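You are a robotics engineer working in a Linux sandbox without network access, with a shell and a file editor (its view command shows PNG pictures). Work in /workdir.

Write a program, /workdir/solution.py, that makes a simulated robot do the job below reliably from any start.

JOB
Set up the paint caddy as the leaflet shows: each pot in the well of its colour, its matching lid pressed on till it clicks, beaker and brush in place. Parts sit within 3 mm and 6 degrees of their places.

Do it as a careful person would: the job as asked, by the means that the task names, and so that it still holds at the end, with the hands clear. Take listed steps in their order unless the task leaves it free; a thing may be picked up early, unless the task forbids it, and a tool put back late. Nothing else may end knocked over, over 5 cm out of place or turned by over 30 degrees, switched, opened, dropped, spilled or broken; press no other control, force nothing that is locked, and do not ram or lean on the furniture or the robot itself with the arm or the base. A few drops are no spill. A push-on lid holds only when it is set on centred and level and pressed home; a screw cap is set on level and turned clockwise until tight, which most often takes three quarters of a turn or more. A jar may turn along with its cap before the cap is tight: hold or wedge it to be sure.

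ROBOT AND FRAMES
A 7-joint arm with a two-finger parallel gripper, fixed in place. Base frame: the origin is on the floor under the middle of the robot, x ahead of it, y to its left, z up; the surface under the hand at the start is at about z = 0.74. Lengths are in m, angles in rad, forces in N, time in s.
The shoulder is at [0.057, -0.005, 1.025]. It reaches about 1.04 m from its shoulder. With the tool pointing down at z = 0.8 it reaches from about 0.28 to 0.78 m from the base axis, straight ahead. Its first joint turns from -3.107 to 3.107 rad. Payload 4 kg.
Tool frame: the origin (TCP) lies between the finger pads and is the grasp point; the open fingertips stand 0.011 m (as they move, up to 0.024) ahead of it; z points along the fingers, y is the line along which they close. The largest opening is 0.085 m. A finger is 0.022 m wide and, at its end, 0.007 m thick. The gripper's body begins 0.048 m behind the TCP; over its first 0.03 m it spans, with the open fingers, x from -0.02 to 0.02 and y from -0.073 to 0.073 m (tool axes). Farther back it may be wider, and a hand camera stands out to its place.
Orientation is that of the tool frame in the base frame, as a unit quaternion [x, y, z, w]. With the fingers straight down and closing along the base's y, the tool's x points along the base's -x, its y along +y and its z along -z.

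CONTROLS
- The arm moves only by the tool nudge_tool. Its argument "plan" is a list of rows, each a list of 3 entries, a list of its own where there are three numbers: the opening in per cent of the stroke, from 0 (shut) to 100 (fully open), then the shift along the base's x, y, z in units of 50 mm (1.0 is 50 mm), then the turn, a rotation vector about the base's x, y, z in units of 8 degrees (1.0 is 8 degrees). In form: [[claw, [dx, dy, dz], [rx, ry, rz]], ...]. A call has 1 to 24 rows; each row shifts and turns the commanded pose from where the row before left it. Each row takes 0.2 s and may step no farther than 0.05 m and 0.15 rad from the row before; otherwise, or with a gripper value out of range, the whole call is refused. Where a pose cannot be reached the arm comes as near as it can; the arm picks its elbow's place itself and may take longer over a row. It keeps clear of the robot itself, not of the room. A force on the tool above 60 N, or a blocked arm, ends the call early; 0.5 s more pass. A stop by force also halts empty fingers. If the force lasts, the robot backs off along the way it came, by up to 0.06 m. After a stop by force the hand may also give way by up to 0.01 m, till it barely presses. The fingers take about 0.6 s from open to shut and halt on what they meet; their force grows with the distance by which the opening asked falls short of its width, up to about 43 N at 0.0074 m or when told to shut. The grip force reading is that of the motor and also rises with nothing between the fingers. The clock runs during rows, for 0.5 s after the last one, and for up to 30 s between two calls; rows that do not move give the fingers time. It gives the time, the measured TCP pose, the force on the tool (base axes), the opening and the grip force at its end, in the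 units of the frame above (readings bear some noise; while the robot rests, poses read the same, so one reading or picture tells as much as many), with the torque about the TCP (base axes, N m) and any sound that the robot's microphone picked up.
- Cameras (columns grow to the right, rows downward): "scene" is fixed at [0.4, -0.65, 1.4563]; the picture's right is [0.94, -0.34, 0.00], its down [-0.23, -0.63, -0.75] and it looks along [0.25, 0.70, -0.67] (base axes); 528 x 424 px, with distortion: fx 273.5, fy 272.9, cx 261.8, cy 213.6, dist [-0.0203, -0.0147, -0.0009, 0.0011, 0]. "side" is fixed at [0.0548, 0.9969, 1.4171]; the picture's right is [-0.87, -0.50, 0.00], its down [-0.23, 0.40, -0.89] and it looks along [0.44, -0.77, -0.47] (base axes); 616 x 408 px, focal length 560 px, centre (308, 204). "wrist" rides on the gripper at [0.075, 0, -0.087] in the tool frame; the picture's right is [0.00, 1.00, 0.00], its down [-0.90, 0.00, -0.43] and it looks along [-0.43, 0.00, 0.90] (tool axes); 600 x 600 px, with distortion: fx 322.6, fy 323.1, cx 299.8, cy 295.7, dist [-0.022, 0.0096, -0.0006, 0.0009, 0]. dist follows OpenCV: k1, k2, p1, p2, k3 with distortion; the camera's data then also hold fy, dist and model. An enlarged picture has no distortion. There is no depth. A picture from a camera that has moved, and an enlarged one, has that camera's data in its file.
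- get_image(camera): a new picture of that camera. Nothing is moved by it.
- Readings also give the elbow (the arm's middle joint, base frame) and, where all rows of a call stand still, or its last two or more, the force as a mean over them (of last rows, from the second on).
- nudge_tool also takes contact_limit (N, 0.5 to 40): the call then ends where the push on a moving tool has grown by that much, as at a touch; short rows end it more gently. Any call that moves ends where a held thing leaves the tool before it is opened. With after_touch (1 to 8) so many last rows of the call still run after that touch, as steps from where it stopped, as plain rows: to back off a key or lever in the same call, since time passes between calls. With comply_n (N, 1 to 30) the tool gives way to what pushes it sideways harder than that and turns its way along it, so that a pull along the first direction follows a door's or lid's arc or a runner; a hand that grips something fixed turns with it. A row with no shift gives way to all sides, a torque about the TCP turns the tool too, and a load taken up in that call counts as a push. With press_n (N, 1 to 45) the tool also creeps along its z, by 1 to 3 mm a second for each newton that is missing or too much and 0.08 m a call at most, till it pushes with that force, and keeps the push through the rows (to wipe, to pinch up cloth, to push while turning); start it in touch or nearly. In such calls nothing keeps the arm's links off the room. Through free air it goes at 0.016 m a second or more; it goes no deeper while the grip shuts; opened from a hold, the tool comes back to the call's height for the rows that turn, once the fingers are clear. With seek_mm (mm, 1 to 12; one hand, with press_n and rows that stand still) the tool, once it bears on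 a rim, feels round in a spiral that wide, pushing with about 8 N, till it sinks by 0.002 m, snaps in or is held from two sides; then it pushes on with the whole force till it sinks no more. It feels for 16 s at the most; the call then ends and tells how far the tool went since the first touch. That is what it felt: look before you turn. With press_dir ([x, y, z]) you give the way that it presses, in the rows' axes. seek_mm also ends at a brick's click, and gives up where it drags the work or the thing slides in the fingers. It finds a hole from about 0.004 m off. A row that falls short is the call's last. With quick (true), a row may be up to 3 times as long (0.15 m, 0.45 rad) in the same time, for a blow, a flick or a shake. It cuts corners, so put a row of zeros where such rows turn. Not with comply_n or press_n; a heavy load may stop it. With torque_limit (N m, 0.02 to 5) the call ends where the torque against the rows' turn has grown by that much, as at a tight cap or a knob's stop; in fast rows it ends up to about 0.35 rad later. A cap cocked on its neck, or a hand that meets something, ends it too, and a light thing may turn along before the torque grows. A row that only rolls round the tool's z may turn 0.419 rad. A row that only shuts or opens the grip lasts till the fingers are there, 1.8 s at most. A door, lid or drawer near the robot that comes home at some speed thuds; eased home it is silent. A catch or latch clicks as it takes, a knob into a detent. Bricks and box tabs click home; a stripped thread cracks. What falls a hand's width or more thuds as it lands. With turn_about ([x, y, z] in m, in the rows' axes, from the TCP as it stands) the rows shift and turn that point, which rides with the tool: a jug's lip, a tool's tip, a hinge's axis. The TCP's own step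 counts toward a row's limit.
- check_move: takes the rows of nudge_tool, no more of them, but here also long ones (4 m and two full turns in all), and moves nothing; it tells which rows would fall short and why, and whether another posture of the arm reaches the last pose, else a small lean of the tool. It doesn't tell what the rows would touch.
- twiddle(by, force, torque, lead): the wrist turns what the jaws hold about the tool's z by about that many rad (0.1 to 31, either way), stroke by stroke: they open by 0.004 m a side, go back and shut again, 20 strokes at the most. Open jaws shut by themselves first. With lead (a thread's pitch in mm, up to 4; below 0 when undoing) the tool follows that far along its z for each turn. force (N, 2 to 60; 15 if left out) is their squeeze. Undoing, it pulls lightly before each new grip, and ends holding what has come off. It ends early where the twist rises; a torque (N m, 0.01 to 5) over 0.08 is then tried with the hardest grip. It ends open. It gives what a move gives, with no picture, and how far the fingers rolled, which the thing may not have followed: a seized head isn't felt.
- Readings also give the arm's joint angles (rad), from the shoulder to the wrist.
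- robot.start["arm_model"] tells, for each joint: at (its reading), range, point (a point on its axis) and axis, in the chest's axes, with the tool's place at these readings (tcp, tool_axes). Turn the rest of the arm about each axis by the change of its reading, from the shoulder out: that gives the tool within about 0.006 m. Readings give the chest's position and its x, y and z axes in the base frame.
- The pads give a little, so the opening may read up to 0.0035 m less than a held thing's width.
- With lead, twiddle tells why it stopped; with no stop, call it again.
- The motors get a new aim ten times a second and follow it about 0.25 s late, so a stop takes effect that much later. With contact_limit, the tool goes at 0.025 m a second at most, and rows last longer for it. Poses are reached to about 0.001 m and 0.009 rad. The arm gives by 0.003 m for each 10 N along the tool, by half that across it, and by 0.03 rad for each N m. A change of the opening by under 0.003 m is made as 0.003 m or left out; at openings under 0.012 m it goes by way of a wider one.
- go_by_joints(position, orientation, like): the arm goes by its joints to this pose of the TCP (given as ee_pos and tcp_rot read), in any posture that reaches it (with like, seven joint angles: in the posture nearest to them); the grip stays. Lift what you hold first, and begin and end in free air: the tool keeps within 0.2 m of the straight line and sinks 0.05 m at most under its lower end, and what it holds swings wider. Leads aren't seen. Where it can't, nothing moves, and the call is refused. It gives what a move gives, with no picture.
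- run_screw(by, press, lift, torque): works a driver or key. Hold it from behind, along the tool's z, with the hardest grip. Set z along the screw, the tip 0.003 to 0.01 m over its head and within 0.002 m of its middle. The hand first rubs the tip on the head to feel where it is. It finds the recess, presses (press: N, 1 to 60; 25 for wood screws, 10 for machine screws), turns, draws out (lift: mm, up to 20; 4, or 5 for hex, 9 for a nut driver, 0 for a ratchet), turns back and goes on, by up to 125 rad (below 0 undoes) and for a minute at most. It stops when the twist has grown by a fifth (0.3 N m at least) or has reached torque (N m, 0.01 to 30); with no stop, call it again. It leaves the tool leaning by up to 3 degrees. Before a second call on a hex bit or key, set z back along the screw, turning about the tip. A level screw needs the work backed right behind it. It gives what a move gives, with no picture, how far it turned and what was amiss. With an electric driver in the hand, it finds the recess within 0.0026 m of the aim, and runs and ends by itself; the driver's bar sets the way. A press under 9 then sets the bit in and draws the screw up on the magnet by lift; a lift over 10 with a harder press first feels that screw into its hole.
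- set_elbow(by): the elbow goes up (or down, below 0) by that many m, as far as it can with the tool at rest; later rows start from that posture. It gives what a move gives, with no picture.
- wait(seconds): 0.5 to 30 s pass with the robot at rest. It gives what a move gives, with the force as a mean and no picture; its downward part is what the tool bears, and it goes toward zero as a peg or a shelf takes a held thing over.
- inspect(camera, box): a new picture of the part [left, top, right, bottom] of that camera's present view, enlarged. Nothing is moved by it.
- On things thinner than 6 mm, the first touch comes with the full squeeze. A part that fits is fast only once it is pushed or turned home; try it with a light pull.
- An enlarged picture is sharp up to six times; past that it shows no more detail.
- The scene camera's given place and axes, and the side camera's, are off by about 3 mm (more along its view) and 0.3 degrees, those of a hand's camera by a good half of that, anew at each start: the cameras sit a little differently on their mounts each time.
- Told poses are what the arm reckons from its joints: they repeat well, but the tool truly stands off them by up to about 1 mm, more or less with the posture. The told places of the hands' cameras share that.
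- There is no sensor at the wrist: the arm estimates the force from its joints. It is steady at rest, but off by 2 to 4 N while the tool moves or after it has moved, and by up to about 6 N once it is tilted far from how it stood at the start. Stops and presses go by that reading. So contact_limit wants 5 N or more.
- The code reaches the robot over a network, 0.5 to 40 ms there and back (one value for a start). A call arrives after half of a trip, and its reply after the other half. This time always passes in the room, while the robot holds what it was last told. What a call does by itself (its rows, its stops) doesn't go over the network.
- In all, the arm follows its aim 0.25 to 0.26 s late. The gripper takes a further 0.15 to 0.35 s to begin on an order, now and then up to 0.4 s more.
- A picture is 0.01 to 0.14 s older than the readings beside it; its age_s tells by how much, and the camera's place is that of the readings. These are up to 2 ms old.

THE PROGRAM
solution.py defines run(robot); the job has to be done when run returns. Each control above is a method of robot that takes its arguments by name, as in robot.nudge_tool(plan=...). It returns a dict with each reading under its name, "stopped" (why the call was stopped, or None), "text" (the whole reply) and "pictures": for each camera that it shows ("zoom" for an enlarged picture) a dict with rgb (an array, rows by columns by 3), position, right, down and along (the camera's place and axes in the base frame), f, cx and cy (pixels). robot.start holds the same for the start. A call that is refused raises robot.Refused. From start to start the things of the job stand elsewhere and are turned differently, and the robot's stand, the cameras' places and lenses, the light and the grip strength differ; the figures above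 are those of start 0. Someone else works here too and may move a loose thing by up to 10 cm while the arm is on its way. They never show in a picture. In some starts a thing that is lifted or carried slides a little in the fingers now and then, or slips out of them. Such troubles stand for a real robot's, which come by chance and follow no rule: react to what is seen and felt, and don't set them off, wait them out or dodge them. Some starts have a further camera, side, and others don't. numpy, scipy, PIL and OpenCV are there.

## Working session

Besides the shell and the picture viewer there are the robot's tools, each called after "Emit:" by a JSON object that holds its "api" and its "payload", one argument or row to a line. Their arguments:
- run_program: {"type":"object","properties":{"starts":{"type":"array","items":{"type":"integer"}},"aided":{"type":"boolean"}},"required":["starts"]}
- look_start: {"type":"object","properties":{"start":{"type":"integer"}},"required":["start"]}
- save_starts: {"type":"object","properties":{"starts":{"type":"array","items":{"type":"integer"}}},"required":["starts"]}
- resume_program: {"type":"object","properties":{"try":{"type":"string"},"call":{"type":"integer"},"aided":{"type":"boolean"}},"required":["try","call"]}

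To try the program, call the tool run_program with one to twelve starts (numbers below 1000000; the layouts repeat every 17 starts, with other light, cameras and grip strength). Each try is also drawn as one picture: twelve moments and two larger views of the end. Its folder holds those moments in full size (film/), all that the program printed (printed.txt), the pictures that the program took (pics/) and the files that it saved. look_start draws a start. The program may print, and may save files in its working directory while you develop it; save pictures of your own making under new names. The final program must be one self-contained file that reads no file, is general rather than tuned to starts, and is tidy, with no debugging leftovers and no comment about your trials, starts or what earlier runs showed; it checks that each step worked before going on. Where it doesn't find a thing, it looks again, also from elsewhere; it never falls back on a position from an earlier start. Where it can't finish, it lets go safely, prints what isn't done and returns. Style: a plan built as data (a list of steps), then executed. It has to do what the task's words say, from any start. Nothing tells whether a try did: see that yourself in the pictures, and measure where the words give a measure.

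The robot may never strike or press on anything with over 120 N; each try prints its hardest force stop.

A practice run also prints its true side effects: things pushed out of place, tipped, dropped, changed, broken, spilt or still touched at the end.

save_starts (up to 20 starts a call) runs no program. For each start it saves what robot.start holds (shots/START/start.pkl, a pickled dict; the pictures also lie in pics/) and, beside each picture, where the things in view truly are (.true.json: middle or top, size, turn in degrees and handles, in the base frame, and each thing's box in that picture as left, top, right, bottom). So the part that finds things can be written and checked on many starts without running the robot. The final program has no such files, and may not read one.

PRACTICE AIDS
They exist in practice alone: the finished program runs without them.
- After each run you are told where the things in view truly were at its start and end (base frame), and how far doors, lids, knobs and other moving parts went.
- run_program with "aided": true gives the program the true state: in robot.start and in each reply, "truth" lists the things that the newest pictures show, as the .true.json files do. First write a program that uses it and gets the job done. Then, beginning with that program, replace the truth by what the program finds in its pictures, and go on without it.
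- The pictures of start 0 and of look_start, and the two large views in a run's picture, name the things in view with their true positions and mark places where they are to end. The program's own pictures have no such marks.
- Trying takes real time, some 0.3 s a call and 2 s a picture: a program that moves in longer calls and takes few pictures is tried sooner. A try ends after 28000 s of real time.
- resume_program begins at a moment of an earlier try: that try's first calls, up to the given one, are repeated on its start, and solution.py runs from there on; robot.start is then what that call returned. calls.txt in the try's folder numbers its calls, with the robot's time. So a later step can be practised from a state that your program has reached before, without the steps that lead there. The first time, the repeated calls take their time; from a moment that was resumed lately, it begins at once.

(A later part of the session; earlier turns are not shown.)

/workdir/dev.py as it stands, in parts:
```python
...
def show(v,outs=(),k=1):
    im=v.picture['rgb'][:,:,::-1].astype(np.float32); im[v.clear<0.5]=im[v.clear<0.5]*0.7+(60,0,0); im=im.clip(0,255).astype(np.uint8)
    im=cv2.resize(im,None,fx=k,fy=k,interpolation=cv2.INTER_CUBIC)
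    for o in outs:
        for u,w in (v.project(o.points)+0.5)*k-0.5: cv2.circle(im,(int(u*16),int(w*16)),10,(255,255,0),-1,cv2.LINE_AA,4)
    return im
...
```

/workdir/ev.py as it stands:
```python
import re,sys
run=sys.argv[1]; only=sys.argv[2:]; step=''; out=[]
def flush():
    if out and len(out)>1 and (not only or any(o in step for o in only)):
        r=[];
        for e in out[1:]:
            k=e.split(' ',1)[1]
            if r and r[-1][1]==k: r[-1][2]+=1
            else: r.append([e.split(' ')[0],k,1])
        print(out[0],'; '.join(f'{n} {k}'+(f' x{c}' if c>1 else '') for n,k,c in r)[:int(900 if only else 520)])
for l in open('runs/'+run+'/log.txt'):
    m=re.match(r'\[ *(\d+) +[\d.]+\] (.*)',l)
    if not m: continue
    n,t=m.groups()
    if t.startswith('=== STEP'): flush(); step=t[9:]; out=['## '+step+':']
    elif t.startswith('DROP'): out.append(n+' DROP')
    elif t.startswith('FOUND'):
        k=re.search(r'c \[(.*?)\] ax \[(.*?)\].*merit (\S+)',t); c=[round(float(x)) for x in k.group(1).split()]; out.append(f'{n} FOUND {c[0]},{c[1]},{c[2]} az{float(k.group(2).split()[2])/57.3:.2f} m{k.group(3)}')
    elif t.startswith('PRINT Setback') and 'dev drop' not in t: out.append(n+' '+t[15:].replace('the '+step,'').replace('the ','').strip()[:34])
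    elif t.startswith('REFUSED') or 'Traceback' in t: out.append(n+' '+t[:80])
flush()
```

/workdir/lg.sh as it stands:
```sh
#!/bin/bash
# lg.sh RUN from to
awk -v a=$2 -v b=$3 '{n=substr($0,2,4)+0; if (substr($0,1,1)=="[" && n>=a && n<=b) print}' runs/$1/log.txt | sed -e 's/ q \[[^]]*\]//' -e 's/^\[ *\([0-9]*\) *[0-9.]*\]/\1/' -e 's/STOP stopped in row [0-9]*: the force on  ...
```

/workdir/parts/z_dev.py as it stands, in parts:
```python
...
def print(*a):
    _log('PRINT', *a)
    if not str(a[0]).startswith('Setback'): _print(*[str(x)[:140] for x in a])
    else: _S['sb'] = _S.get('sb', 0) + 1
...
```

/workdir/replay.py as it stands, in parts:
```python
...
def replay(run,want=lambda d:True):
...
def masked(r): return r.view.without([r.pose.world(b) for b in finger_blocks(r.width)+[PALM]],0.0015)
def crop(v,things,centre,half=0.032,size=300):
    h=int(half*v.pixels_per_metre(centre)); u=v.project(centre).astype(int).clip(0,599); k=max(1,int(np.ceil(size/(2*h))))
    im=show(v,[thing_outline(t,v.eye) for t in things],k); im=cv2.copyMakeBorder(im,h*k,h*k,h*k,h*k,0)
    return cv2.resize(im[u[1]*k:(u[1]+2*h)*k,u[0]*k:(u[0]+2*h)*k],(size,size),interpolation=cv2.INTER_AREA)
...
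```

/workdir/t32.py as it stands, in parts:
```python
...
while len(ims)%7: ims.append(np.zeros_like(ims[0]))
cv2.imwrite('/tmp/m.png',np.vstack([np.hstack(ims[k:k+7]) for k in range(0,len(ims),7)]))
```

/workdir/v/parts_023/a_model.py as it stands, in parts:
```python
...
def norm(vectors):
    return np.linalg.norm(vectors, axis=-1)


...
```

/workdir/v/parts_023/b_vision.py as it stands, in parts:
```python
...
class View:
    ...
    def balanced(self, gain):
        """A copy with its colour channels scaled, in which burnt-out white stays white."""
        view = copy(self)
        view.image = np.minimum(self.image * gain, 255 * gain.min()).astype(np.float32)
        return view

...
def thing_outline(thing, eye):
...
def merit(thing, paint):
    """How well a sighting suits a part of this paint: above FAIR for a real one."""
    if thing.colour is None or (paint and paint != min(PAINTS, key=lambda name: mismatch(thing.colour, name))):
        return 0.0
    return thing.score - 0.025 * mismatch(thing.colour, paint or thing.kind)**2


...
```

Emit:
{"api": "run_program", "payload": {
  "starts": [200,201,202,203,204,205,206,207,208,209,210,211]
}}

```text
start 200: the program ran to its end; ended at 434 s after 322 calls; force stops 0; side effects: none; picture: runs/023_start200/film.png
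truly, at the start (base frame, m): paint caddy middle [0.565, 0.016, 0.764], turned -90.0 degrees; turmeric paint pot middle [0.62, 0.211, 0.763], turned -7.0 degrees; paprika paint pot middle [0.337, 0.2, 0.763], turned -136.0 degrees; cinnamon paint pot middle [0.503, 0.383, 0.763], turned 142.0 degrees; spinach paint pot middle [0.422, 0.108, 0.763], turned 173.0 degrees; beetroot paint pot middle [0.403, 0.201, 0.763], turned 99.0 degrees; charcoal paint pot middle [0.748, 0.419, 0.763], turned -103.0 degrees; water beaker middle [0.728, 0.118, 0.771], turned 127.0 degrees; chubby paintbrush middle [0.741, 0.269, 0.747], turned 130.0 degrees; turmeric pot lid middle [0.702, -0.328, 0.747], turned -31.0 degrees; paprika pot lid middle [0.525, -0.192, 0.747], turned 169.0 degrees; cinnamon pot lid middle [0.734, -0.156, 0.747], turned -28.0 degrees; spinach pot lid middle [0.584, -0.408, 0.747], turned -21.0 degrees; beetroot pot lid middle [0.635, -0.234, 0.747], turned -136.0 degrees; charcoal pot lid middle [0.705, -0.06, 0.747], turned -160.0 degrees
truly, at the end (base frame, m): paint caddy middle [0.565, 0.016, 0.764], turned -90.0 degrees; turmeric paint pot middle [0.616, 0.116, 0.777], turned -16.0 degrees; paprika paint pot middle [0.616, 0.051, 0.777], turned -122.0 degrees; cinnamon paint pot middle [0.616, -0.013, 0.777], turned 55.0 degrees; spinach paint pot middle [0.55, 0.115, 0.777], turned 169.0 degrees; beetroot paint pot middle [0.55, 0.052, 0.777], turned 121.0 degrees; charcoal paint pot middle [0.549, -0.013, 0.777], turned -61.0 degrees; water beaker middle [0.583, -0.078, 0.785], turned 48.0 degrees; chubby paintbrush middle [0.494, 0.016, 0.784], turned -90.0 degrees; turmeric pot lid middle [0.616, 0.116, 0.798], turned 37.0 degrees;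 paprika pot lid middle [0.616, 0.051, 0.798], turned -119.0 degrees; cinnamon pot lid middle [0.616, -0.013, 0.798], turned 14.0 degrees; spinach pot lid middle [0.55, 0.115, 0.798], turned 59.0 degrees; beetroot pot lid middle [0.55, 0.052, 0.798], turned -54.0 degrees; charcoal pot lid middle [0.549, -0.013, 0.798], turned 158.0 degrees; leaflet middle [0.899, -0.041, 0.873], turned -86.0 degrees
The caddy is set up.
setbacks 0 calls 322 robot time 434 real 574

start 201: the program ran to its end; ended at 419 s after 312 calls; force stops 0; side effects: none; picture: runs/023_start201/film.png
truly, at the start (base frame, m): paint caddy middle [0.565, -0.05, 0.764], turned -90.0 degrees; turmeric paint pot middle [0.701, 0.029, 0.763], turned -107.0 degrees; paprika paint pot middle [0.694, -0.112, 0.763], turned -91.0 degrees; cinnamon paint pot middle [0.61, 0.157, 0.763], turned 22.0 degrees; spinach paint pot middle [0.618, 0.243, 0.763], turned -147.0 degrees; beetroot paint pot middle [0.724, 0.184, 0.763], turned 176.0 degrees; charcoal paint pot middle [0.678, 0.397, 0.763], turned -118.0 degrees; water beaker middle [0.738, -0.364, 0.771], turned 53.0 degrees; chubby paintbrush middle [0.405, 0.266, 0.747], turned 161.0 degrees; turmeric pot lid middle [0.578, -0.501, 0.747], turned -70.0 degrees; paprika pot lid middle [0.517, -0.433, 0.747], turned -83.0 degrees; cinnamon pot lid middle [0.416, -0.014, 0.747], turned 86.0 degrees; spinach pot lid middle [0.717, -0.177, 0.747], turned -145.0 degrees; beetroot pot lid middle [0.524, -0.348, 0.747], turned -106.0 degrees; charcoal pot lid middle [0.489, -0.251, 0.747], turned 37.0 degrees
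truly, at the end (base frame, m): paint caddy middle [0.565, -0.05, 0.764], turned -90.0 degrees; turmeric paint pot middle [0.615, 0.049, 0.777], turned -104.0 degrees; paprika paint pot middle [0.616, -0.015, 0.777], turned -127.0 degrees; cinnamon paint pot middle [0.615, -0.08, 0.777], turned -47.0 degrees; spinach paint pot middle [0.548, 0.049, 0.777], turned -165.0 degrees; beetroot paint pot middle [0.549, -0.014, 0.777], turned 158.0 degrees; charcoal paint pot middle [0.548, -0.079, 0.777], turned -99.0 degrees; water beaker middle [0.582, -0.145, 0.785], turned 157.0 degrees; chubby paintbrush middle [0.494, -0.05, 0.784], turned -90.0 degrees; turmeric pot lid middle [0.615, 0.049, 0.798], turned 25.0 degrees; paprika pot lid middle [0.616, -0.015, 0.798], turned -85.0 degrees; cinnamon pot lid middle [0.615, -0.08, 0.798], turned 34.0 degrees; spinach pot lid middle [0.548, 0.049, 0.798], turned -80.0 degrees; beetroot pot lid middle [0.549, -0.014, 0.798], turned -116.0 degrees; charcoal pot lid middle [0.548, -0.079, 0.798], turned 14.0 degrees; leaflet middle [0.892, 0.022, 0.873], turned -83.0 degrees
The caddy is set up.
setbacks 0 calls 312 robot time 419 real 564

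start 202: the program ran to its end; ended at 486 s after 388 calls; force stops 0; side effects: none; picture: runs/023_start202/film.png
truly, at the start (base frame, m): paint caddy middle [0.482, -0.447, 0.764], turned -33.0 degrees; turmeric paint pot middle [0.532, -0.119, 0.763], turned 6.0 degrees; paprika paint pot middle [0.416, -0.244, 0.763], turned -131.0 degrees; cinnamon paint pot middle [0.682, -0.371, 0.763], turned 10.0 degrees; spinach paint pot middle [0.512, -0.234, 0.763], turned 154.0 degrees; beetroot paint pot middle [0.664, -0.288, 0.763], turned 96.0 degrees; charcoal paint pot middle [0.774, -0.174, 0.763], turned 49.0 degrees; water beaker middle [0.286, -0.653, 0.771], turned -18.0 degrees; chubby paintbrush middle [0.825, -0.338, 0.747], turned 31.0 degrees; turmeric pot lid middle [0.149, -0.481, 0.747], turned 128.0 degrees; paprika pot lid middle [0.314, -0.733, 0.747], turned 58.0 degrees; cinnamon pot lid middle [0.262, -0.501, 0.747], turned -180.0 degrees; spinach pot lid middle [0.312, -0.554, 0.747], turned -58.0 degrees; beetroot pot lid middle [0.136, -0.58, 0.747], turned -145.0 degrees; charcoal pot lid middle [0.41, -0.606, 0.747], turned 39.0 degrees
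truly, at the end (base frame, m): paint caddy middle [0.482, -0.447, 0.764], turned -33.0 degrees; turmeric paint pot middle [0.427, -0.351, 0.777], turned -24.0 degrees; paprika paint pot middle [0.481, -0.387, 0.777], turned -140.0 degrees; cinnamon paint pot middle [0.533, -0.421, 0.777], turned -1.0 degrees; spinach paint pot middle [0.39, -0.407, 0.777], turned 101.0 degrees; beetroot paint pot middle [0.444, -0.442, 0.777], turned 42.0 degrees; charcoal paint pot middle [0.499, -0.477, 0.777], turned 62.0 degrees; water beaker middle [0.572, -0.484, 0.785], turned 9.0 degrees; chubby paintbrush middle [0.444, -0.508, 0.784], turned -33.0 degrees; turmeric pot lid middle [0.427, -0.351, 0.798], turned 133.0 degrees; paprika pot lid middle [0.481, -0.387, 0.798], turned 131.0 degrees; cinnamon pot lid middle [0.533, -0.421, 0.798], turned -178.0 degrees; spinach pot lid middle [0.39, -0.407, 0.798], turned -70.0 degrees; beetroot pot lid middle [0.444, -0.442, 0.798], turned -142.0 degrees; charcoal pot lid middle [0.499, -0.477, 0.798], turned 23.0 degrees; leaflet middle [0.721, -0.686, 0.873], turned -124.0 degrees
The caddy is set up.
setbacks 3 calls 388 robot time 486 real 634

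start 203: the program ran to its end; ended at 443 s after 344 calls; force stops 0; side effects: none; picture: runs/023_start203/film.png
truly, at the start (base frame, m): paint caddy middle [0.565, -0.1, 0.764], turned -90.0 degrees; turmeric paint pot middle [0.477, 0.169, 0.763], turned -107.0 degrees; paprika paint pot middle [0.428, -0.077, 0.763], turned 28.0 degrees; cinnamon paint pot middle [0.329, 0.185, 0.763], turned -92.0 degrees; spinach paint pot middle [0.513, 0.284, 0.763], turned 32.0 degrees; beetroot paint pot middle [0.377, 0.09, 0.763], turned 49.0 degrees; charcoal paint pot middle [0.71, 0.12, 0.763], turned 86.0 degrees; water beaker middle [0.379, -0.421, 0.771], turned 57.0 degrees; chubby paintbrush middle [0.76, 0.205, 0.747], turned 165.0 degrees; turmeric pot lid middle [0.557, -0.34, 0.747], turned 84.0 degrees; paprika pot lid middle [0.454, -0.514, 0.747], turned -87.0 degrees; cinnamon pot lid middle [0.543, -0.421, 0.747], turned 112.0 degrees; spinach pot lid middle [0.698, -0.185, 0.747], turned 41.0 degrees; beetroot pot lid middle [0.358, -0.241, 0.747], turned -118.0 degrees; charcoal pot lid middle [0.624, -0.374, 0.747], turned 27.0 degrees
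truly, at the end (base frame, m): paint caddy middle [0.565, -0.1, 0.764], turned -90.0 degrees; turmeric paint pot middle [0.616, -0.001, 0.777], turned -125.0 degrees; paprika paint pot middle [0.616, -0.065, 0.777], turned -19.0 degrees; cinnamon paint pot middle [0.614, -0.129, 0.777], turned -166.0 degrees; spinach paint pot middle [0.548, -0.001, 0.777], turned -1.0 degrees; beetroot paint pot middle [0.549, -0.064, 0.777], turned -4.0 degrees; charcoal paint pot middle [0.55, -0.129, 0.777], turned 31.0 degrees; water beaker middle [0.583, -0.195, 0.785], turned 44.0 degrees; chubby paintbrush middle [0.494, -0.1, 0.784], turned -90.0 degrees; turmeric pot lid middle [0.616, -0.001, 0.798], turned 74.0 degrees; paprika pot lid middle [0.616, -0.065, 0.798], turned -91.0 degrees; cinnamon pot lid middle [0.614, -0.129, 0.798], turned 116.0 degrees; spinach pot lid middle [0.548, -0.001, 0.798], turned 11.0 degrees; beetroot pot lid middle [0.549, -0.064, 0.798], turned -131.0 degrees; charcoal pot lid middle [0.55, -0.129, 0.798], turned 15.0 degrees; leaflet middle [0.883, -0.07, 0.873], turned -98.0 degrees
The caddy is set up.
setbacks 0 calls 344 robot time 443 real 606

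start 204: the program ran to its end; ended at 418 s after 319 calls; force stops 0; side effects: none; picture: runs/023_start204/film.png
truly, at the start (base frame, m): paint caddy middle [0.655, 0.029, 0.764], turned 4.0 degrees; turmeric paint pot middle [0.826, 0.257, 0.763], turned -22.0 degrees; paprika paint pot middle [0.454, 0.08, 0.763], turned 21.0 degrees; cinnamon paint pot middle [0.576, 0.218, 0.763], turned -68.0 degrees; spinach paint pot middle [0.577, 0.294, 0.763], turned 24.0 degrees; beetroot paint pot middle [0.388, 0.282, 0.763], turned -164.0 degrees; charcoal paint pot middle [0.655, 0.351, 0.763], turned -145.0 degrees; water beaker middle [0.541, -0.232, 0.771], turned 85.0 degrees; chubby paintbrush middle [0.691, 0.195, 0.747], turned 153.0 degrees; turmeric pot lid middle [0.635, -0.347, 0.747], turned 6.0 degrees; paprika pot lid middle [0.613, -0.163, 0.747], turned -97.0 degrees; cinnamon pot lid middle [0.458, -0.039, 0.747], turned -163.0 degrees; spinach pot lid middle [0.715, -0.181, 0.747], turned -176.0 degrees; beetroot pot lid middle [0.752, -0.289, 0.747], turned -71.0 degrees; charcoal pot lid middle [0.495, -0.384, 0.747], turned 132.0 degrees
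truly, at the end (base frame, m): paint caddy middle [0.655, 0.029, 0.764], turned 4.0 degrees; turmeric paint pot middle [0.552, 0.072, 0.777], turned -122.0 degrees; paprika paint pot middle [0.616, 0.076, 0.777], turned 19.0 degrees; cinnamon paint pot middle [0.68, 0.081, 0.777], turned -84.0 degrees; spinach paint pot middle [0.557, 0.005, 0.777], turned -52.0 degrees; beetroot paint pot middle [0.621, 0.011, 0.777], turned -158.0 degrees; charcoal paint pot middle [0.686, 0.015, 0.777], turned -124.0 degrees; water beaker middle [0.749, 0.054, 0.785], turned 160.0 degrees; chubby paintbrush middle [0.661, -0.043, 0.784], turned 4.0 degrees; turmeric pot lid middle [0.552, 0.072, 0.798], turned 90.0 degrees; paprika pot lid middle [0.616, 0.076, 0.798], turned -117.0 degrees; cinnamon pot lid middle [0.68, 0.081, 0.798], turned -121.0 degrees; spinach pot lid middle [0.557, 0.005, 0.798], turned -119.0 degrees; beetroot pot lid middle [0.621, 0.011, 0.798], turned -2.0 degrees; charcoal pot lid middle [0.686, 0.015, 0.798], turned -143.0 degrees; leaflet middle [0.965, -0.034, 0.873], turned -90.0 degrees
The caddy is set up.
setbacks 0 calls 319 robot time 418 real 567

start 205: the program ran to its end; ended at 407 s after 312 calls; force stops 0; side effects: none; picture: runs/023_start205/film.png
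truly, at the start (base frame, m): paint caddy middle [0.352, -0.318, 0.764], turned 130.0 degrees; turmeric paint pot middle [0.804, -0.193, 0.763], turned 90.0 degrees; paprika paint pot middle [0.625, -0.251, 0.763], turned 131.0 degrees; cinnamon paint pot middle [0.744, -0.143, 0.763], turned 39.0 degrees; spinach paint pot middle [0.755, -0.011, 0.763], turned 92.0 degrees; beetroot paint pot middle [0.713, -0.23, 0.763], turned 29.0 degrees; charcoal paint pot middle [0.687, -0.359, 0.763], turned 108.0 degrees; water beaker middle [0.182, -0.674, 0.771], turned 40.0 degrees; chubby paintbrush middle [0.445, -0.11, 0.747], turned -167.0 degrees; turmeric pot lid middle [0.226, -0.57, 0.747], turned -82.0 degrees; paprika pot lid middle [0.316, -0.558, 0.747], turned 16.0 degrees; cinnamon pot lid middle [0.615, -0.392, 0.747], turned 92.0 degrees; spinach pot lid middle [0.44, -0.562, 0.747], turned -55.0 degrees; beetroot pot lid middle [0.125, -0.42, 0.747], turned -145.0 degrees; charcoal pot lid middle [0.272, -0.482, 0.747], turned -60.0 degrees
truly, at the end (base frame, m): paint caddy middle [0.352, -0.318, 0.764], turned 130.0 degrees; turmeric paint pot middle [0.376, -0.425, 0.777], turned 111.0 degrees; paprika paint pot middle [0.335, -0.376, 0.777], turned 101.0 degrees; cinnamon paint pot middle [0.296, -0.327, 0.777], turned 41.0 degrees; spinach paint pot middle [0.428, -0.383, 0.777], turned -13.0 degrees; beetroot paint pot middle [0.386, -0.335, 0.777], turned -42.0 degrees; charcoal paint pot middle [0.347, -0.285, 0.777], turned 50.0 degrees; water beaker middle [0.279, -0.255, 0.785], turned 71.0 degrees; chubby paintbrush middle [0.408, -0.272, 0.784], turned 129.0 degrees; turmeric pot lid middle [0.376, -0.425, 0.798], turned -63.0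 degrees; paprika pot lid middle [0.335, -0.376, 0.798], turned 72.0 degrees; cinnamon pot lid middle [0.296, -0.327, 0.798], turned 74.0 degrees; spinach pot lid middle [0.428, -0.383, 0.798], turned -16.0 degrees; beetroot pot lid middle [0.386, -0.335, 0.798], turned -153.0 degrees; charcoal pot lid middle [0.347, -0.285, 0.798], turned -83.0 degrees
The caddy is set up.
setbacks 0 calls 312 robot time 407 real 561

start 206: the program ran to its end; ended at 407 s after 323 calls; force stops 0; side effects: none; picture: runs/023_start206/film.png
truly, at the start (base frame, m): paint caddy middle [0.434, -0.489, 0.764], turned 54.0 degrees; turmeric paint pot middle [0.633, -0.378, 0.763], turned 64.0 degrees; paprika paint pot middle [0.348, -0.356, 0.763], turned -21.0 degrees; cinnamon paint pot middle [0.643, -0.162, 0.763], turned -57.0 degrees; spinach paint pot middle [0.447, -0.157, 0.763], turned 130.0 degrees; beetroot paint pot middle [0.531, -0.129, 0.763], turned 46.0 degrees; charcoal paint pot middle [0.586, -0.231, 0.763], turned 31.0 degrees; water beaker middle [0.266, -0.423, 0.771], turned -38.0 degrees; chubby paintbrush middle [0.786, -0.11, 0.747], turned -147.0 degrees; turmeric pot lid middle [0.395, -0.301, 0.747], turned 120.0 degrees; paprika pot lid middle [0.292, -0.661, 0.747], turned -1.0 degrees; cinnamon pot lid middle [0.329, -0.729, 0.747], turned 72.0 degrees; spinach pot lid middle [0.081, -0.435, 0.747], turned -132.0 degrees; beetroot pot lid middle [0.075, -0.626, 0.747], turned 172.0 degrees; charcoal pot lid middle [0.194, -0.392, 0.747], turned 8.0 degrees
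truly, at the end (base frame, m): paint caddy middle [0.434, -0.489, 0.764], turned 54.0 degrees; turmeric paint pot middle [0.336, -0.541, 0.777], turned 35.0 degrees; paprika paint pot middle [0.373, -0.489, 0.777], turned -56.0 degrees; cinnamon paint pot middle [0.41, -0.436, 0.777], turned -122.0 degrees; spinach paint pot middle [0.389, -0.58, 0.777], turned 91.0 degrees; beetroot paint pot middle [0.426, -0.526, 0.777], turned -24.0 degrees; charcoal paint pot middle [0.464, -0.477, 0.777], turned -25.0 degrees; water beaker middle [0.477, -0.402, 0.785], turned 12.0 degrees; chubby paintbrush middle [0.493, -0.532, 0.784], turned 54.0 degrees; turmeric pot lid middle [0.336, -0.541, 0.798], turned 84.0 degrees; paprika pot lid middle [0.373, -0.489, 0.798], turned -18.0 degrees; cinnamon pot lid middle [0.41, -0.436, 0.798], turned 150.0 degrees; spinach pot lid middle [0.389, -0.58, 0.798], turned -120.0 degrees; beetroot pot lid middle [0.426, -0.526, 0.798], turned 175.0 degrees; charcoal pot lid middle [0.464, -0.477, 0.798], turned -16.0 degrees; leaflet middle [0.755, -0.562, 0.873], turned -149.0 degrees
The caddy is set up.
setbacks 0 calls 323 robot time 407 real 573

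start 207: the program ran to its end; ended at 424 s after 315 calls; force stops 0; side effects: none; picture: runs/023_start207/film.png
truly, at the start (base frame, m): paint caddy middle [0.495, 0.053, 0.764], turned -168.0 degrees; turmeric paint pot middle [0.738, 0.435, 0.763], turned 58.0 degrees; paprika paint pot middle [0.695, 0.234, 0.763], turned 10.0 degrees; cinnamon paint pot middle [0.639, 0.438, 0.763], turned -106.0 degrees; spinach paint pot middle [0.491, 0.213, 0.763], turned 27.0 degrees; beetroot paint pot middle [0.526, 0.282, 0.763], turned -97.0 degrees; charcoal paint pot middle [0.731, 0.168, 0.763], turned 154.0 degrees; water beaker middle [0.74, -0.107, 0.771], turned 99.0 degrees; chubby paintbrush middle [0.412, 0.44, 0.747], turned -145.0 degrees; turmeric pot lid middle [0.747, -0.021, 0.747], turned 15.0 degrees; paprika pot lid middle [0.521, -0.281, 0.747], turned -135.0 degrees; cinnamon pot lid middle [0.689, 0.095, 0.747], turned 63.0 degrees; spinach pot lid middle [0.666, -0.117, 0.747], turned 58.0 degrees; beetroot pot lid middle [0.41, -0.099, 0.747], turned 89.0 degrees; charcoal pot lid middle [0.568, -0.127, 0.747], turned -60.0 degrees
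truly, at the end (base frame, m): paint caddy middle [0.495, 0.053, 0.764], turned -168.0 degrees; turmeric paint pot middle [0.602, 0.024, 0.777], turned -32.0 degrees; paprika paint pot middle [0.539, 0.011, 0.777], turned -9.0 degrees; cinnamon paint pot middle [0.477, -0.003, 0.777], turned -84.0 degrees; spinach paint pot middle [0.59, 0.088, 0.777], turned -35.0 degrees; beetroot paint pot middle [0.525, 0.075, 0.777], turned -73.0 degrees; charcoal paint pot middle [0.464, 0.062, 0.777], turned 105.0 degrees; water beaker middle [0.406, 0.017, 0.785], turned 6.0 degrees; chubby paintbrush middle [0.481, 0.124, 0.784], turned -168.0 degrees; turmeric pot lid middle [0.602, 0.024, 0.798], turned -70.0 degrees; paprika pot lid middle [0.539, 0.011, 0.798], turned -132.0 degrees; cinnamon pot lid middle [0.477, -0.003, 0.798], turned 23.0 degrees; spinach pot lid middle [0.59, 0.088, 0.798], turned 124.0 degrees; beetroot pot lid middle [0.525, 0.075, 0.798], turned -172.0 degrees; charcoal pot lid middle [0.464, 0.062, 0.798], turned 8.0 degrees
The caddy is set up.
setbacks 0 calls 315 robot time 424 real 548

start 208: the program ran to its end; ended at 480 s after 348 calls; force stops 0; side effects: none; picture: runs/023_start208/film.png
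truly, at the start (base frame, m): paint caddy middle [0.572, 0.156, 0.764], turned -91.0 degrees; turmeric paint pot middle [0.51, 0.391, 0.763], turned -162.0 degrees; paprika paint pot middle [0.761, 0.418, 0.763], turned -31.0 degrees; cinnamon paint pot middle [0.616, 0.355, 0.763], turned 109.0 degrees; spinach paint pot middle [0.456, 0.524, 0.763], turned -172.0 degrees; beetroot paint pot middle [0.308, 0.314, 0.763], turned 17.0 degrees; charcoal paint pot middle [0.683, 0.364, 0.763], turned -26.0 degrees; water beaker middle [0.746, 0.236, 0.771], turned 161.0 degrees; chubby paintbrush middle [0.699, 0.575, 0.747], turned 22.0 degrees; turmeric pot lid middle [0.54, -0.137, 0.747], turned 40.0 degrees; paprika pot lid middle [0.725, 0.074, 0.747], turned -152.0 degrees; cinnamon pot lid middle [0.672, -0.109, 0.747], turned -179.0 degrees; spinach pot lid middle [0.727, -0.25, 0.747], turned 114.0 degrees; beetroot pot lid middle [0.423, 0.005, 0.747], turned 32.0 degrees; charcoal pot lid middle [0.433, -0.075, 0.747], turned 140.0 degrees
truly, at the end (base frame, m): paint caddy middle [0.572, 0.156, 0.764], turned -91.0 degrees; turmeric paint pot middle [0.624, 0.255, 0.777], turned -179.0 degrees; paprika paint pot middle [0.624, 0.19, 0.777], turned 16.0 degrees; cinnamon paint pot middle [0.622, 0.127, 0.777], turned 119.0 degrees; spinach paint pot middle [0.559, 0.256, 0.777], turned 168.0 degrees; beetroot paint pot middle [0.558, 0.192, 0.777], turned 17.0 degrees; charcoal paint pot middle [0.555, 0.128, 0.777], turned -117.0 degrees; water beaker middle [0.588, 0.061, 0.785], turned 73.0 degrees; chubby paintbrush middle [0.5, 0.158, 0.784], turned -91.0 degrees; turmeric pot lid middle [0.624, 0.255, 0.798], turned 94.0 degrees; paprika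 pot lid middle [0.624, 0.19, 0.798], turned -111.0 degrees; cinnamon pot lid middle [0.622, 0.127, 0.798], turned -126.0 degrees; spinach pot lid middle [0.559, 0.256, 0.798], turned 177.0 degrees; beetroot pot lid middle [0.558, 0.192, 0.798], turned 82.0 degrees; charcoal pot lid middle [0.555, 0.128, 0.798], turned -170.0 degrees; leaflet middle [0.914, 0.122, 0.873], turned -84.0 degrees
The caddy is set up.
setbacks 1 calls 348 robot time 480 real 640

start 209: the program ran to its end; ended at 446 s after 334 calls; force stops 0; side effects: none; picture: runs/023_start209/film.png
truly, at the start (base frame, m): paint caddy middle [0.505, 0.12, 0.764], turned 3.0 degrees; turmeric paint pot middle [0.558, 0.52, 0.763], turned -31.0 degrees; paprika paint pot middle [0.738, 0.236, 0.763], turned 157.0 degrees; cinnamon paint pot middle [0.63, 0.311, 0.763], turned 135.0 degrees; spinach paint pot middle [0.557, 0.341, 0.763], turned 45.0 degrees; beetroot paint pot middle [0.598, 0.409, 0.763], turned 59.0 degrees; charcoal paint pot middle [0.397, 0.26, 0.763], turned -76.0 degrees; water beaker middle [0.659, -0.394, 0.771], turned 107.0 degrees; chubby paintbrush middle [0.471, 0.345, 0.747], turned -102.0 degrees; turmeric pot lid middle [0.448, -0.378, 0.747], turned -73.0 degrees; paprika pot lid middle [0.496, -0.019, 0.747], turned -106.0 degrees; cinnamon pot lid middle [0.675, -0.193, 0.747], turned -57.0 degrees; spinach pot lid middle [0.708, -0.066, 0.747], turned -144.0 degrees; beetroot pot lid middle [0.492, -0.171, 0.747], turned -129.0 degrees; charcoal pot lid middle [0.599, -0.055, 0.747], turned -105.0 degrees
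truly, at the end (base frame, m): paint caddy middle [0.505, 0.12, 0.764], turned 3.0 degrees; turmeric paint pot middle [0.402, 0.164, 0.777], turned 53.0 degrees; paprika paint pot middle [0.466, 0.167, 0.777], turned 100.0 degrees; cinnamon paint pot middle [0.531, 0.17, 0.777], turned 126.0 degrees; spinach paint pot middle [0.406, 0.098, 0.777], turned 60.0 degrees; beetroot paint pot middle [0.47, 0.102, 0.777], turned 67.0 degrees; charcoal paint pot middle [0.535, 0.105, 0.777], turned -72.0 degrees; water beaker middle [0.599, 0.142, 0.785], turned 120.0 degrees; chubby paintbrush middle [0.509, 0.047, 0.784], turned 3.0 degrees; turmeric pot lid middle [0.402, 0.164, 0.798], turned 11.0 degrees; paprika pot lid middle [0.466, 0.167, 0.798], turned -20.0 degrees; cinnamon pot lid middle [0.531, 0.17, 0.798], turned 9.0 degrees; spinach pot lid middle [0.406, 0.098, 0.798], turned -57.0 degrees; beetroot pot lid middle [0.47, 0.102, 0.798], turned -61.0 degrees; charcoal pot lid middle [0.535, 0.105, 0.798], turned -58.0 degrees; leaflet middle [0.898, 0.158, 0.873], turned -94.0 degrees
The caddy is set up.
setbacks 0 calls 334 robot time 446 real 598

start 210: the program ran to its end; ended at 394 s after 311 calls; force stops 0; side effects: none; picture: runs/023_start210/film.png
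truly, at the start (base frame, m): paint caddy middle [0.47, -0.4, 0.764], turned -135.0 degrees; turmeric paint pot middle [0.561, -0.51, 0.763], turned 47.0 degrees; paprika paint pot middle [0.512, -0.573, 0.763], turned 93.0 degrees; cinnamon paint pot middle [0.661, -0.396, 0.763], turned 97.0 degrees; spinach paint pot middle [0.414, -0.237, 0.763], turned 130.0 degrees; beetroot paint pot middle [0.607, -0.003, 0.763], turned 66.0 degrees; charcoal paint pot middle [0.581, -0.233, 0.763], turned -30.0 degrees; water beaker middle [0.451, -0.646, 0.771], turned -163.0 degrees; chubby paintbrush middle [0.777, -0.15, 0.747], turned 131.0 degrees; turmeric pot lid middle [0.167, -0.374, 0.747], turned -23.0 degrees; paprika pot lid middle [0.301, -0.704, 0.747], turned 115.0 degrees; cinnamon pot lid middle [0.238, -0.479, 0.747], turned -88.0 degrees; spinach pot lid middle [0.147, -0.606, 0.747], turned -95.0 degrees; beetroot pot lid middle [0.3, -0.324, 0.747], turned -170.0 degrees; charcoal pot lid middle [0.2, -0.7, 0.747], turned -23.0 degrees
truly, at the end (base frame, m): paint caddy middle [0.47, -0.4, 0.764], turned -135.0 degrees; turmeric paint pot middle [0.576, -0.365, 0.777], turned 56.0 degrees; paprika paint pot middle [0.531, -0.411, 0.777], turned 149.0 degrees; cinnamon paint pot middle [0.484, -0.456, 0.777], turned 128.0 degrees; spinach paint pot middle [0.529, -0.319, 0.777], turned 128.0 degrees; beetroot paint pot middle [0.484, -0.364, 0.777], turned 72.0 degrees; charcoal paint pot middle [0.439, -0.409, 0.777], turned -97.0 degrees; water beaker middle [0.415, -0.479, 0.785], turned 143.0 degrees; chubby paintbrush middle [0.42, -0.349, 0.784], turned -135.0 degrees; turmeric pot lid middle [0.576, -0.365, 0.798], turned 46.0 degrees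; paprika pot lid middle [0.531, -0.411, 0.798], turned -170.0 degrees; cinnamon pot lid middle [0.484, -0.456, 0.798], turned -108.0 degrees; spinach pot lid middle [0.529, -0.319, 0.798], turned -2.0 degrees; beetroot pot lid middle [0.484, -0.364, 0.798], turned -111.0 degrees; charcoal pot lid middle [0.439, -0.409, 0.798], turned -36.0 degrees; leaflet middle [0.741, -0.609, 0.873], turned -141.0 degrees
The caddy is set up.
setbacks 0 calls 311 robot time 394 real 551

start 211: the program ran to its end; ended at 412 s after 316 calls; force stops 0; side effects: none; picture: runs/023_start211/film.png
truly, at the start (base frame, m): paint caddy middle [0.565, 0.0, 0.764], turned -90.0 degrees; turmeric paint pot middle [0.382, 0.056, 0.763], turned 66.0 degrees; paprika paint pot middle [0.692, 0.067, 0.763], turned 12.0 degrees; cinnamon paint pot middle [0.581, 0.506, 0.763], turned 68.0 degrees; spinach paint pot middle [0.564, 0.204, 0.763], turned -43.0 degrees; beetroot paint pot middle [0.35, 0.19, 0.763], turned 112.0 degrees; charcoal paint pot middle [0.615, 0.285, 0.763], turned 49.0 degrees; water beaker middle [0.378, -0.118, 0.771], turned 125.0 degrees; chubby paintbrush middle [0.419, 0.271, 0.747], turned -95.0 degrees; turmeric pot lid middle [0.642, -0.194, 0.747], turned 12.0 degrees; paprika pot lid middle [0.572, -0.338, 0.747], turned 79.0 degrees; cinnamon pot lid middle [0.713, -0.283, 0.747], turned 96.0 degrees; spinach pot lid middle [0.414, -0.02, 0.747], turned 136.0 degrees; beetroot pot lid middle [0.72, -0.059, 0.747], turned 17.0 degrees; charcoal pot lid middle [0.449, -0.434, 0.747], turned -179.0 degrees; leaflet middle [0.904, 0.027, 0.873], turned -86.0 degrees
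truly, at the end (base frame, m): paint caddy middle [0.565, 0.0, 0.764], turned -90.0 degrees; turmeric paint pot middle [0.614, 0.099, 0.777], turned 65.0 degrees; paprika paint pot middle [0.616, 0.035, 0.777], turned 55.0 degrees; cinnamon paint pot middle [0.616, -0.029, 0.777], turned -53.0 degrees; spinach paint pot middle [0.55, 0.099, 0.777], turned -54.0 degrees; beetroot paint pot middle [0.55, 0.034, 0.777], turned 38.0 degrees; charcoal paint pot middle [0.55, -0.029, 0.777], turned -26.0 degrees; water beaker middle [0.583, -0.096, 0.785], turned 91.0 degrees; chubby paintbrush middle [0.494, 0.0, 0.784], turned -90.0 degrees; turmeric pot lid middle [0.614, 0.099, 0.798], turned 85.0 degrees; paprika pot lid middle [0.616, 0.035, 0.798], turned 160.0 degrees; cinnamon pot lid middle [0.616, -0.029, 0.798], turned 71.0 degrees; spinach pot lid middle [0.55, 0.099, 0.798], turned -180.0 degrees; beetroot pot lid middle [0.55, 0.034, 0.798], turned 71.0 degrees; charcoal pot lid middle [0.55, -0.029, 0.798], turned -89.0 degrees; leaflet middle [0.904, 0.027, 0.873], turned -86.0 degrees
The caddy is set up.
setbacks 0 calls 316 robot time 412 real 541
```

```bash
cd /workdir; ls runs/023_start202 runs/023_start202/film | head -40; for s in 202 208; do python3 ev.py 023_start$s; done; python3 summ.py runs/023_start2* | grep -v "short " | cut -c1-260
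```

```text
runs/023_start202:
calls.txt
film
film.png
log.txt
looks.pkl
pics
printed.txt
solution.py

runs/023_start202/film:
00_0s.png
01_30s.png
02_63s.png
03_88s.png
04_112s.png
05_145s.png
06_171s.png
07_213s.png
08_264s.png
09_328s.png
10_406s.png
11_486s.png
## spinach lid: 225 arm was stopped in row 4: held thi; 233 FOUND 312,-557,747 az1.00 m0.63
## brush: 338 fingers stopped short of; 346 FOUND 825,-339,747 az0.00 m0.79; 353 fingers stopped short of; 361 FOUND 824,-339,747 az0.00 m0.74
## cinnamon lid: 176 isn't where it was seen; 208 FOUND 671,-109,747 az1.00 m0.53
## runs/023_start200
  lows: {sight: [(0.62, 227), (0.64, 134)], held: [(0.59, 241), (0.64, 166)], caddy: [(0.64, 288), (0.82, 141)], check: [(0.52, 321), (0.56, 321)], mv: [((-1.6), 321), ((-1.2), 254)], F: [(-22, 174), (-20, 219)]}
    141 turmeric lid slid [ 1.1 -0.1 -2.4] 1deg sc 0.74
    322 brush: PRINT The caddy is set up.
## runs/023_start201
  lows: {sight: [(0.55, 180), (0.61, 178)], held: [(0.58, 207), (0.61, 297)], caddy: [(0.8, 141), (0.82, 139)], check: [(0.56, 311), (0.56, 311)], mv: [((-1.5), 311), ((-1.3), 221)], F: [(-24, 172), (-22, 217)]}
    139 turmeric lid slid [ 0.9  0.3 -1.9] 0deg sc 0.76
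    312 brush: PRINT The caddy is set up.
## runs/023_start202
  lows: {sight: [(0.56, 130), (0.63, 186)], held: [(0.49, 296), (0.5, 173)], caddy: [(0.81, 324), (0.81, 331)], check: [(0.48, 387), (0.56, 387)], mv: [((-2.1), 153), ((-1.7), 387)], F: [(-24, 156), (-21, 282)]}
    137 turmeric lid slid [ 0.8  0.  -1.6] 0deg sc 0.67
    150 turmeric lid: press False
    171 paprika lid slid [ 1.3  0.  -0.3] 10deg sc 0.64
    207 cinnamon lid: press False
    225 spinach lid STOP stopped in row 4: the held thing left the tool; the com
    225 spinach lid: PRINT Setback: the arm was stopped in row 4: the held thing left the tool; th
    226 spinach lid: SEARCH spinach lid [ 0.3 -0.6  0.8]
    276 beetroot lid: press False
    298 charcoal lid slid [1.4 0.  0.2] 8deg sc 0.64
    338 brush: SEARCH brush [ 0.8 -0.3  0.8]
    353 brush: SEARCH brush [ 0.8 -0.3  0.8]
    388 brush: PRINT The caddy is set up.
## runs/023_start203
  lows: {sight: [(0.51, 192), (0.56, 190)], held: [(0.54, 143), (0.57, 145)], caddy: [(0.67, 310), (0.85, 188)], check: [(0.43, 343), (0.5, 343)], mv: [((-1.3), 214), ((-1.2), 269)], F: [(-26, 295), (-22, 161)]}
    52 paprika pot slid [ 0.  -0.1  3.7] 0deg sc 0.74
    71 cinnamon pot slid [-0.3 -0.1  6. ] 0deg sc 0.66
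    155 turmeric lid: press False
    175 paprika lid slid [ 0.   0.  -3.9] 0deg sc 0.69
    197 cinnamon lid slid [-1.8  0.  -1.1] 0deg sc 0.64
    211 cinnamon lid: press False
    289 charcoal lid: press False
    344 brush: PRINT The caddy is set up.
## runs/023_start204
  lows: {sight: [(0.67, 181), (0.72, 179)], held: [(0.53, 302), (0.53, 304)], caddy: [(0.71, 284), (0.77, 291)], check: [(0.56, 318), (0.64, 318)], mv: [((-1.7), 318), ((-1.4), 151)], F: [(-21, 172), (-20, 221)]}
    236 beetroot lid slid [ 1.6  0.2 -1. ] 10deg sc 0.71
    319 brush: PRINT The caddy is set up.
## runs/023_start205
  lows: {sight: [(0.62, 247), (0.64, 182)], held: [(0.57, 209), (0.58, 232)], caddy: [(0.82, 223), (0.83, 209)], check: [(0.58, 311), (0.6, 268)], mv: [((-1.4), 268), ((-1.4), 311)], F: [(-26, 264), (-23, 174)]}
    312 brush: PRINT The caddy is set up.
## runs/023_start206
  lows: {sight: [(0.65, 255), (0.75, 253)], held: [(0.58, 163), (0.61, 161)], caddy: [(0.81, 210), (0.82, 226)], check: [(0.67, 322), (0.68, 322)], mv: [((-2.1), 322), ((-2.1), 322)], F: [(-25, 221), (-24, 147)]}
    323 brush: PRINT The caddy is set up.
## runs/023_start207
  lows: {sight: [(0.57, 183), (0.64, 135)], held: [(0.53, 257), (0.62, 210)], caddy: [(0.81, 212), (0.82, 144)], check: [(0.58, 314), (0.61, 248)], mv: [((-1.8), 314), ((-1.4), 314)], F: [(-21, 175), (-21, 244)]}
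    142 turmeric lid slid [ 1.4  0.1 -1.7] 0deg sc 0.63
    210 spinach lid slid [ 0.4  0.1 -1.5] 0deg sc 0.62
    315 brush: PRINT The caddy is set up.
## runs/023_start208
  lows: {sight: [(0.69, 281), (0.72, 213)], held: [(0.55, 266), (0.62, 220)], caddy: [(0.62, 313), (0.83, 140)], check: [(0.51, 347), (0.53, 347)], mv: [((-1.4), 347), ((-1.3), 347)], F: [(-23, 253), (-21, 170)]}
    161 paprika lid slid [ 1.   0.1 -1.8] 0deg sc 0.65
    176 cinnamon lid: sight None
    176 cinnamon lid: PRINT Setback: the cinnamon lid isn't where it was seen
    176 cinnamon lid: SEARCH cinnamon lid [ 0.4 -0.1  0.8]
    288 charcoal lid slid [ 0.4  0.1 -1. ] 3deg sc 0.71
    348 brush: PRINT The caddy is set up.
## runs/023_start209
  lows: {sight: [(0.7, 195), (0.76, 311)], held: [(0.54, 317), (0.65, 319)], caddy: [(0.77, 300), (0.84, 307)], check: [(0.65, 333), (0.69, 333)], mv: [((-1.9), 186), ((-1.7), 155)], F: [(-27, 158), (-24, 189)]}
    152 turmeric lid: press False
    183 paprika lid: press False
    334 brush: PRINT The caddy is set up.
## runs/023_start210
  lows: {sight: [(0.62, 176), (0.74, 178)], held: [(0.59, 162), (0.61, 209)], caddy: [(0.61, 277), (0.83, 139)], check: [(0.5, 310), (0.55, 310)], mv: [((-1.6), 310), ((-1.2), 310)], F: [(-24, 262), (-20, 147)]}
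    311 brush: PRINT The caddy is set up.
## runs/023_start211
  lows: {sight: [(0.53, 178), (0.59, 176)], held: [(0.64, 251), (0.66, 295)], caddy: [(0.8, 307), (0.81, 140)], check: [(0.61, 315), (0.64, 196)], mv: [((-1.3), 315), ((-1.2), 174)], F: [(-22, 215), (-21, 170)]}
    311 brush check failed
    316 brush: PRINT The caddy is set up.
```

```bash
cd /workdir; ./lg.sh 023_start202 331 372 | cut -c1-150; ./lg.sh 023_start211 306 316 | grep -v caddy; grep -A14 "survey" runs/023_start208/log.txt | cut -c1-100
```

```text
331 caddy True [ 482.5 -447.5 0.1] yaw -33.12 sc 0.81
331 check True beaker (array([-0.2, 0.7, -0. ]), 0.87)
331 === STEP brush
331 best_grip [ 814.2 -340.4 770.8] tw 55 pi 35.0 ro -9.2 reach 21 strain 18.2
332 nudge 16 p [ 767. -355.8 853.8] F [ 2.2 -1.4 1.3] w 27.9 g 0 
333 nudge 1 p [ 766.5 -356. 839.6] F [ 0.2 -0.8 -0.6] w 27.9 g 0 
334 sight brush c [ 824.2 -338.4 746.9] ax [49.2 29.4 0. ] sc 0.74 merit 0.72
335 nudge 1 p [ 782.8 -352.2 817. ] F [0.1 0. 1.1] w 27.9 g 0 
336 sight brush c [ 824.4 -338.2 746.9] ax [49. 29.6 0. ] sc 0.78 merit 0.71
336 grip [ 813.7 -340.1 770.8] tw 55 pi 35.0 ro -9.2 reach 22
337 nudge 12 G p [ 813.9 -337.9 767.9] F [0.2 0.4 1.4] w 27.9 g 0 
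338 nudge 3 p [ 766.1 -355.5 840. ] F [ 1.6 1.2 -1.4] w 27.9 g 0 
338 PRINT Setback: the fingers stopped short of the brush
338 SEARCH brush [ 0.8 -0.3 0.8]
339 nudge 1 p [ 766.2 -355.7 839.9] F [ 1.5 0.6 -0.3] w 84.7 g 0 
340 nudge 1 p [ 766.1 -355.9 854.9] F [ 1.6 -0.4 1. ] w 84.7 g 0 
341 nudge 19 p [ 751. -191.3 908.2] F [ 0.5 -0.1 0.5] w 84.7 g 0 
343 nudge 7 p [ 696.7 -282.8 907.7] F [1.8 2.5 0.4] w 84.7 g 0 
345 nudge 7 p [ 666.6 -385.7 906.9] F [ 1.4 2. -0.7] w 84.7 g 0 
346 FOUND brush c [ 824.7 -338.8 746.9] ax [49.1 29.5 0. ] sc 0.80 merit 0.79
346 best_grip [ 814. -340.7 770.8] tw 55 pi 35.0 ro -9.2 reach 21 strain 18.2
347 nudge 7 p [ 766.5 -356.3 856.5] F [0.7 0.7 0.9] w 27.9 g 0 
348 nudge 1 p [ 766.7 -355.2 838.4] F [2.5 0. 1.2] w 27.9 g 0 
349 sight brush c [ 824.1 -338.4 746.9] ax [49.1 29.5 0. ] sc 0.76 merit 0.75
350 nudge 1 p [ 783.5 -352. 817.8] F [ 1.4 -0.4 1.5] w 27.9 g 0 
351 sight brush c [ 824.2 -338.6 746.9] ax [49.1 29.5 0. ] sc 0.78 merit 0.74
351 grip [ 813.5 -340.6 770.8] tw 55 pi 35.0 ro -9.2 reach 22
352 nudge 12 G p [ 813.2 -337.8 767.9] F [-1.4 -0.2 0.5] w 27.9 g 0 
353 nudge 3 p [ 766.1 -357.4 840.4] F [-0.1 0. -0.7] w 27.9 g 0 
353 PRINT Setback: the fingers stopped short of the brush
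353 SEARCH brush [ 0.8 -0.3 0.8]
354 nudge 1 p [ 766. -356.7 840. ] F [ 0.3 -0.4 0.8] w 85.3 g 0 
355 nudge 1 p [ 766. -356.9 854.8] F [ 1.4 -0.2 1.1] w 85.3 g 0 
356 nudge 19 p [ 750.9 -191.4 908.3] F [0.5 0.7 1.1] w 85.3 g 0 
358 nudge 7 p [ 697.2 -283.3 906.7] F [1.8 0. 0. ] w 85.3 g 0 
360 nudge 7 p [ 666.2 -385.7 908.1] F [0.5 1.1 1.5] w 85.3 g 0 
361 FOUND brush c [ 824.5 -338.9 746.9] ax [49.2 29.4 0. ] sc 0.76 merit 0.74
361 best_grip [ 813.7 -340.8 770.8] tw 55 pi 35.0 ro -9.2 reach 22 strain 18.2
362 nudge 7 p [ 766.2 -356.9 855.3] F [ 1.4 0.1 -0.6] w 27.9 g 0 
363 nudge 1 p [ 766.8 -355.4 839.4] F [ 1.3 -0.5 0.3] w 27.9 g 0 
364 sight brush c [ 824.4 -338.5 746.9] ax [49.1 29.5 0. ] sc 0.75 merit 0.73
365 nudge 1 p [ 782.9 -351.1 815.7] F [2. 0.1 1.3] w 27.9 g 0 
366 sight brush c [ 824.3 -338.2 746.9] ax [49.1 29.5 0. ] sc 0.77 merit 0.71
366 grip [ 813.6 -340.2 770.8] tw 55 pi 35.0 ro -9.2 reach 22
367 nudge 12 G p [ 814.2 -340. 771.4] F [1.1 0.5 1.2] w 27.9 g 0 
368 nudge 1 p [ 814.1 -340. 771.1] F [0.4 0.3 1.5] w 13.9 g 27 
369 nudge 5 p [ 814.1 -339.9 863.2] F [ 1.2 -0.4 0.5] w 13.9 g 27 
370 nudge 22 p [ 435.2 -502.9 862.1] F [-0.5 0.2 1.5] w 13.9 g 27 
371 held0 brush c [-6.2 -0. 25.6] ax [46.9 0. 32.9] sc 0.77 merit 0.71
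371 held brush c [-6.3 -0.3 25.6] ax [46.9 0.4 32.9] sc 0.59 merit 0.54
371 caddy True [ 482.3 -446.9 -0.2] yaw -33.07 sc 0.91
372 nudge 2 p [ 434.1 -502.2 825.8] F [-0.2 -1. -1.2] w 13.9 g 27 
306 nudge 17 p [ 521.4 -0.8 1004.5] F [ 0.1 0.9 -0.3] w 84.8 g 0 
308 nudge 11 p [537.5 40.7 924.5] F [-0.1 -0.3 1. ] w 84.8 g 0 
310 nudge 22 p [537.9 -41.9 924.7] F [0.9 1.7 0.8] w 84.8 g 0 
311 check False turmeric lid 
312 nudge 9 p [565.7 89.5 900.7] F [1. 0.6 0.7] w 84.8 g 0 
314 nudge 11 p [595.9 51.1 900.7] F [-0.9 1.3 1. ] w 84.8 g 0 
315 check True turmeric lid (array([ 0. , -0.5, 0. ]), 0.96)
315 check True paprika lid (array([-0.5, 1.2, 0. ]), 0.76)
315 check True cinnamon lid (array([0.3, 1.1, 0. ]), 0.73)
315 check True spinach lid (array([0.3, 0.8, 0. ]), 0.61)
315 check True beetroot lid (array([ 0.8, 0.5, -0. ]), 0.71)
315 check True charcoal lid (array([ 0.4, -0.3, 0. ]), 0.72)
315 check True beaker (array([ 0.6, 0.6, -0. ]), 0.82)
315 check True brush (array([-0.2, 0.4, 0. ]), 0.64)
316 nudge 4 p [ 595.8 51.5 1000.5] F [-1. 1. 0.6] w 84.8 g 0 
[ 20   38.7] survey [-2.1 -2.1  3.5  1.8  0.   0.1] sheet Frame(x=np.float64(0.8150000000000011), y=
   beaker c [746.4 236.1 771. ] ax [ 0.   0.  57.3] sc 0.70 merit 0.68
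   turmeric pot c [510.7 393.  763. ] ax [ 0.   0.  57.3] sc 0.54 merit 0.52
   paprika pot c [762.2 418.5 763. ] ax [ 0.   0.  57.3] sc 0.65 merit 0.65
   cinnamon pot c [616.5 355.7 763. ] ax [ 0.   0.  57.3] sc 0.62 merit 0.62
   spinach pot c [455.8 524.7 763. ] ax [ 0.   0.  57.3] sc 0.58 merit 0.58
   beetroot pot c [307.1 314.2 763. ] ax [ 0.   0.  57.3] sc 0.66 merit 0.66
   charcoal pot c [683.9 365.  763. ] ax [ 0.   0.  57.3] sc 0.66 merit 0.66
   brush c [702.5 577.  746.9] ax [53.1 21.6  0. ] sc 0.55 merit 0.53
   turmeric lid c [ 539.5 -137.   746.8] ax [ 0.   0.  57.3] sc 0.80 merit 0.79
   paprika lid c [724.2  74.5 746.8] ax [ 0.   0.  57.3] sc 0.66 merit 0.63
   cinnamon lid c [ 671.  -108.2  746.8] ax [ 0.   0.  57.3] sc 0.60 merit 0.58
   spinach lid c [ 725.1 -249.8  746.8] ax [ 0.   0.  57.3] sc 0.65 merit 0.63
   beetroot lid c [422.5   5.8 746.8] ax [ 0.   0.  57.3] sc 0.79 merit 0.78
   charcoal lid c [432.6 -74.2 746.8] ax [ 0.   0.  57.3] sc 0.92 merit 0.89
```

```bash
cd /workdir; export OMP_NUM_THREADS=1; cat > t34.py <<'EOF'
from replay import *
R=replay('runs/023_start208',lambda d:100<d['n']<180); prev=None; last=None
for n,r in R.items():
    t=r.scene.loose.get('cinnamon lid')
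    if t is not None and (prev is None or norm(t.centre-prev.centre)>0.004):
        print(n,r.step,np.round(1000*t.centre),t.score,t.colour,merit(t,t.paint),last and (last.n,last.step), {k:np.round(1000*u.centre[:2]).tolist() for k,u in r.scene.loose.items() if 'lid' in k})
        if prev is not None:
            v=masked(last).balanced(last.gain); cv2.imwrite('/tmp/m.png',np.hstack([show(v,[thing_outline(u,v.eye) for u in (t,prev)]),crop(v,[t],t.centre,0.05,600)]))
    prev=t; last=r
EOF
python3 t34.py
```

```text
101 beetroot pot [ 671. -108.  747.] 0.6027478 [146.5482 101.0584  74.4104] 0.583043424580541 None {'turmeric lid': [539.0, -137.0], 'paprika lid': [724.0, 74.0], 'cinnamon lid': [671.0, -108.0], 'spinach lid': [725.0, -250.0], 'beetroot lid': [422.0, 6.0], 'charcoal lid': [433.0, -74.0]}
138 turmeric lid [433. -75. 747.] 0.9343097 [42.9774 35.7047 25.5878] 0.7610181115704734 (133, 'turmeric lid') {'paprika lid': [724.0, 74.0], 'cinnamon lid': [433.0, -75.0], 'spinach lid': [725.0, -250.0], 'beetroot lid': [422.0, 6.0], 'charcoal lid': [433.0, -75.0]}
```

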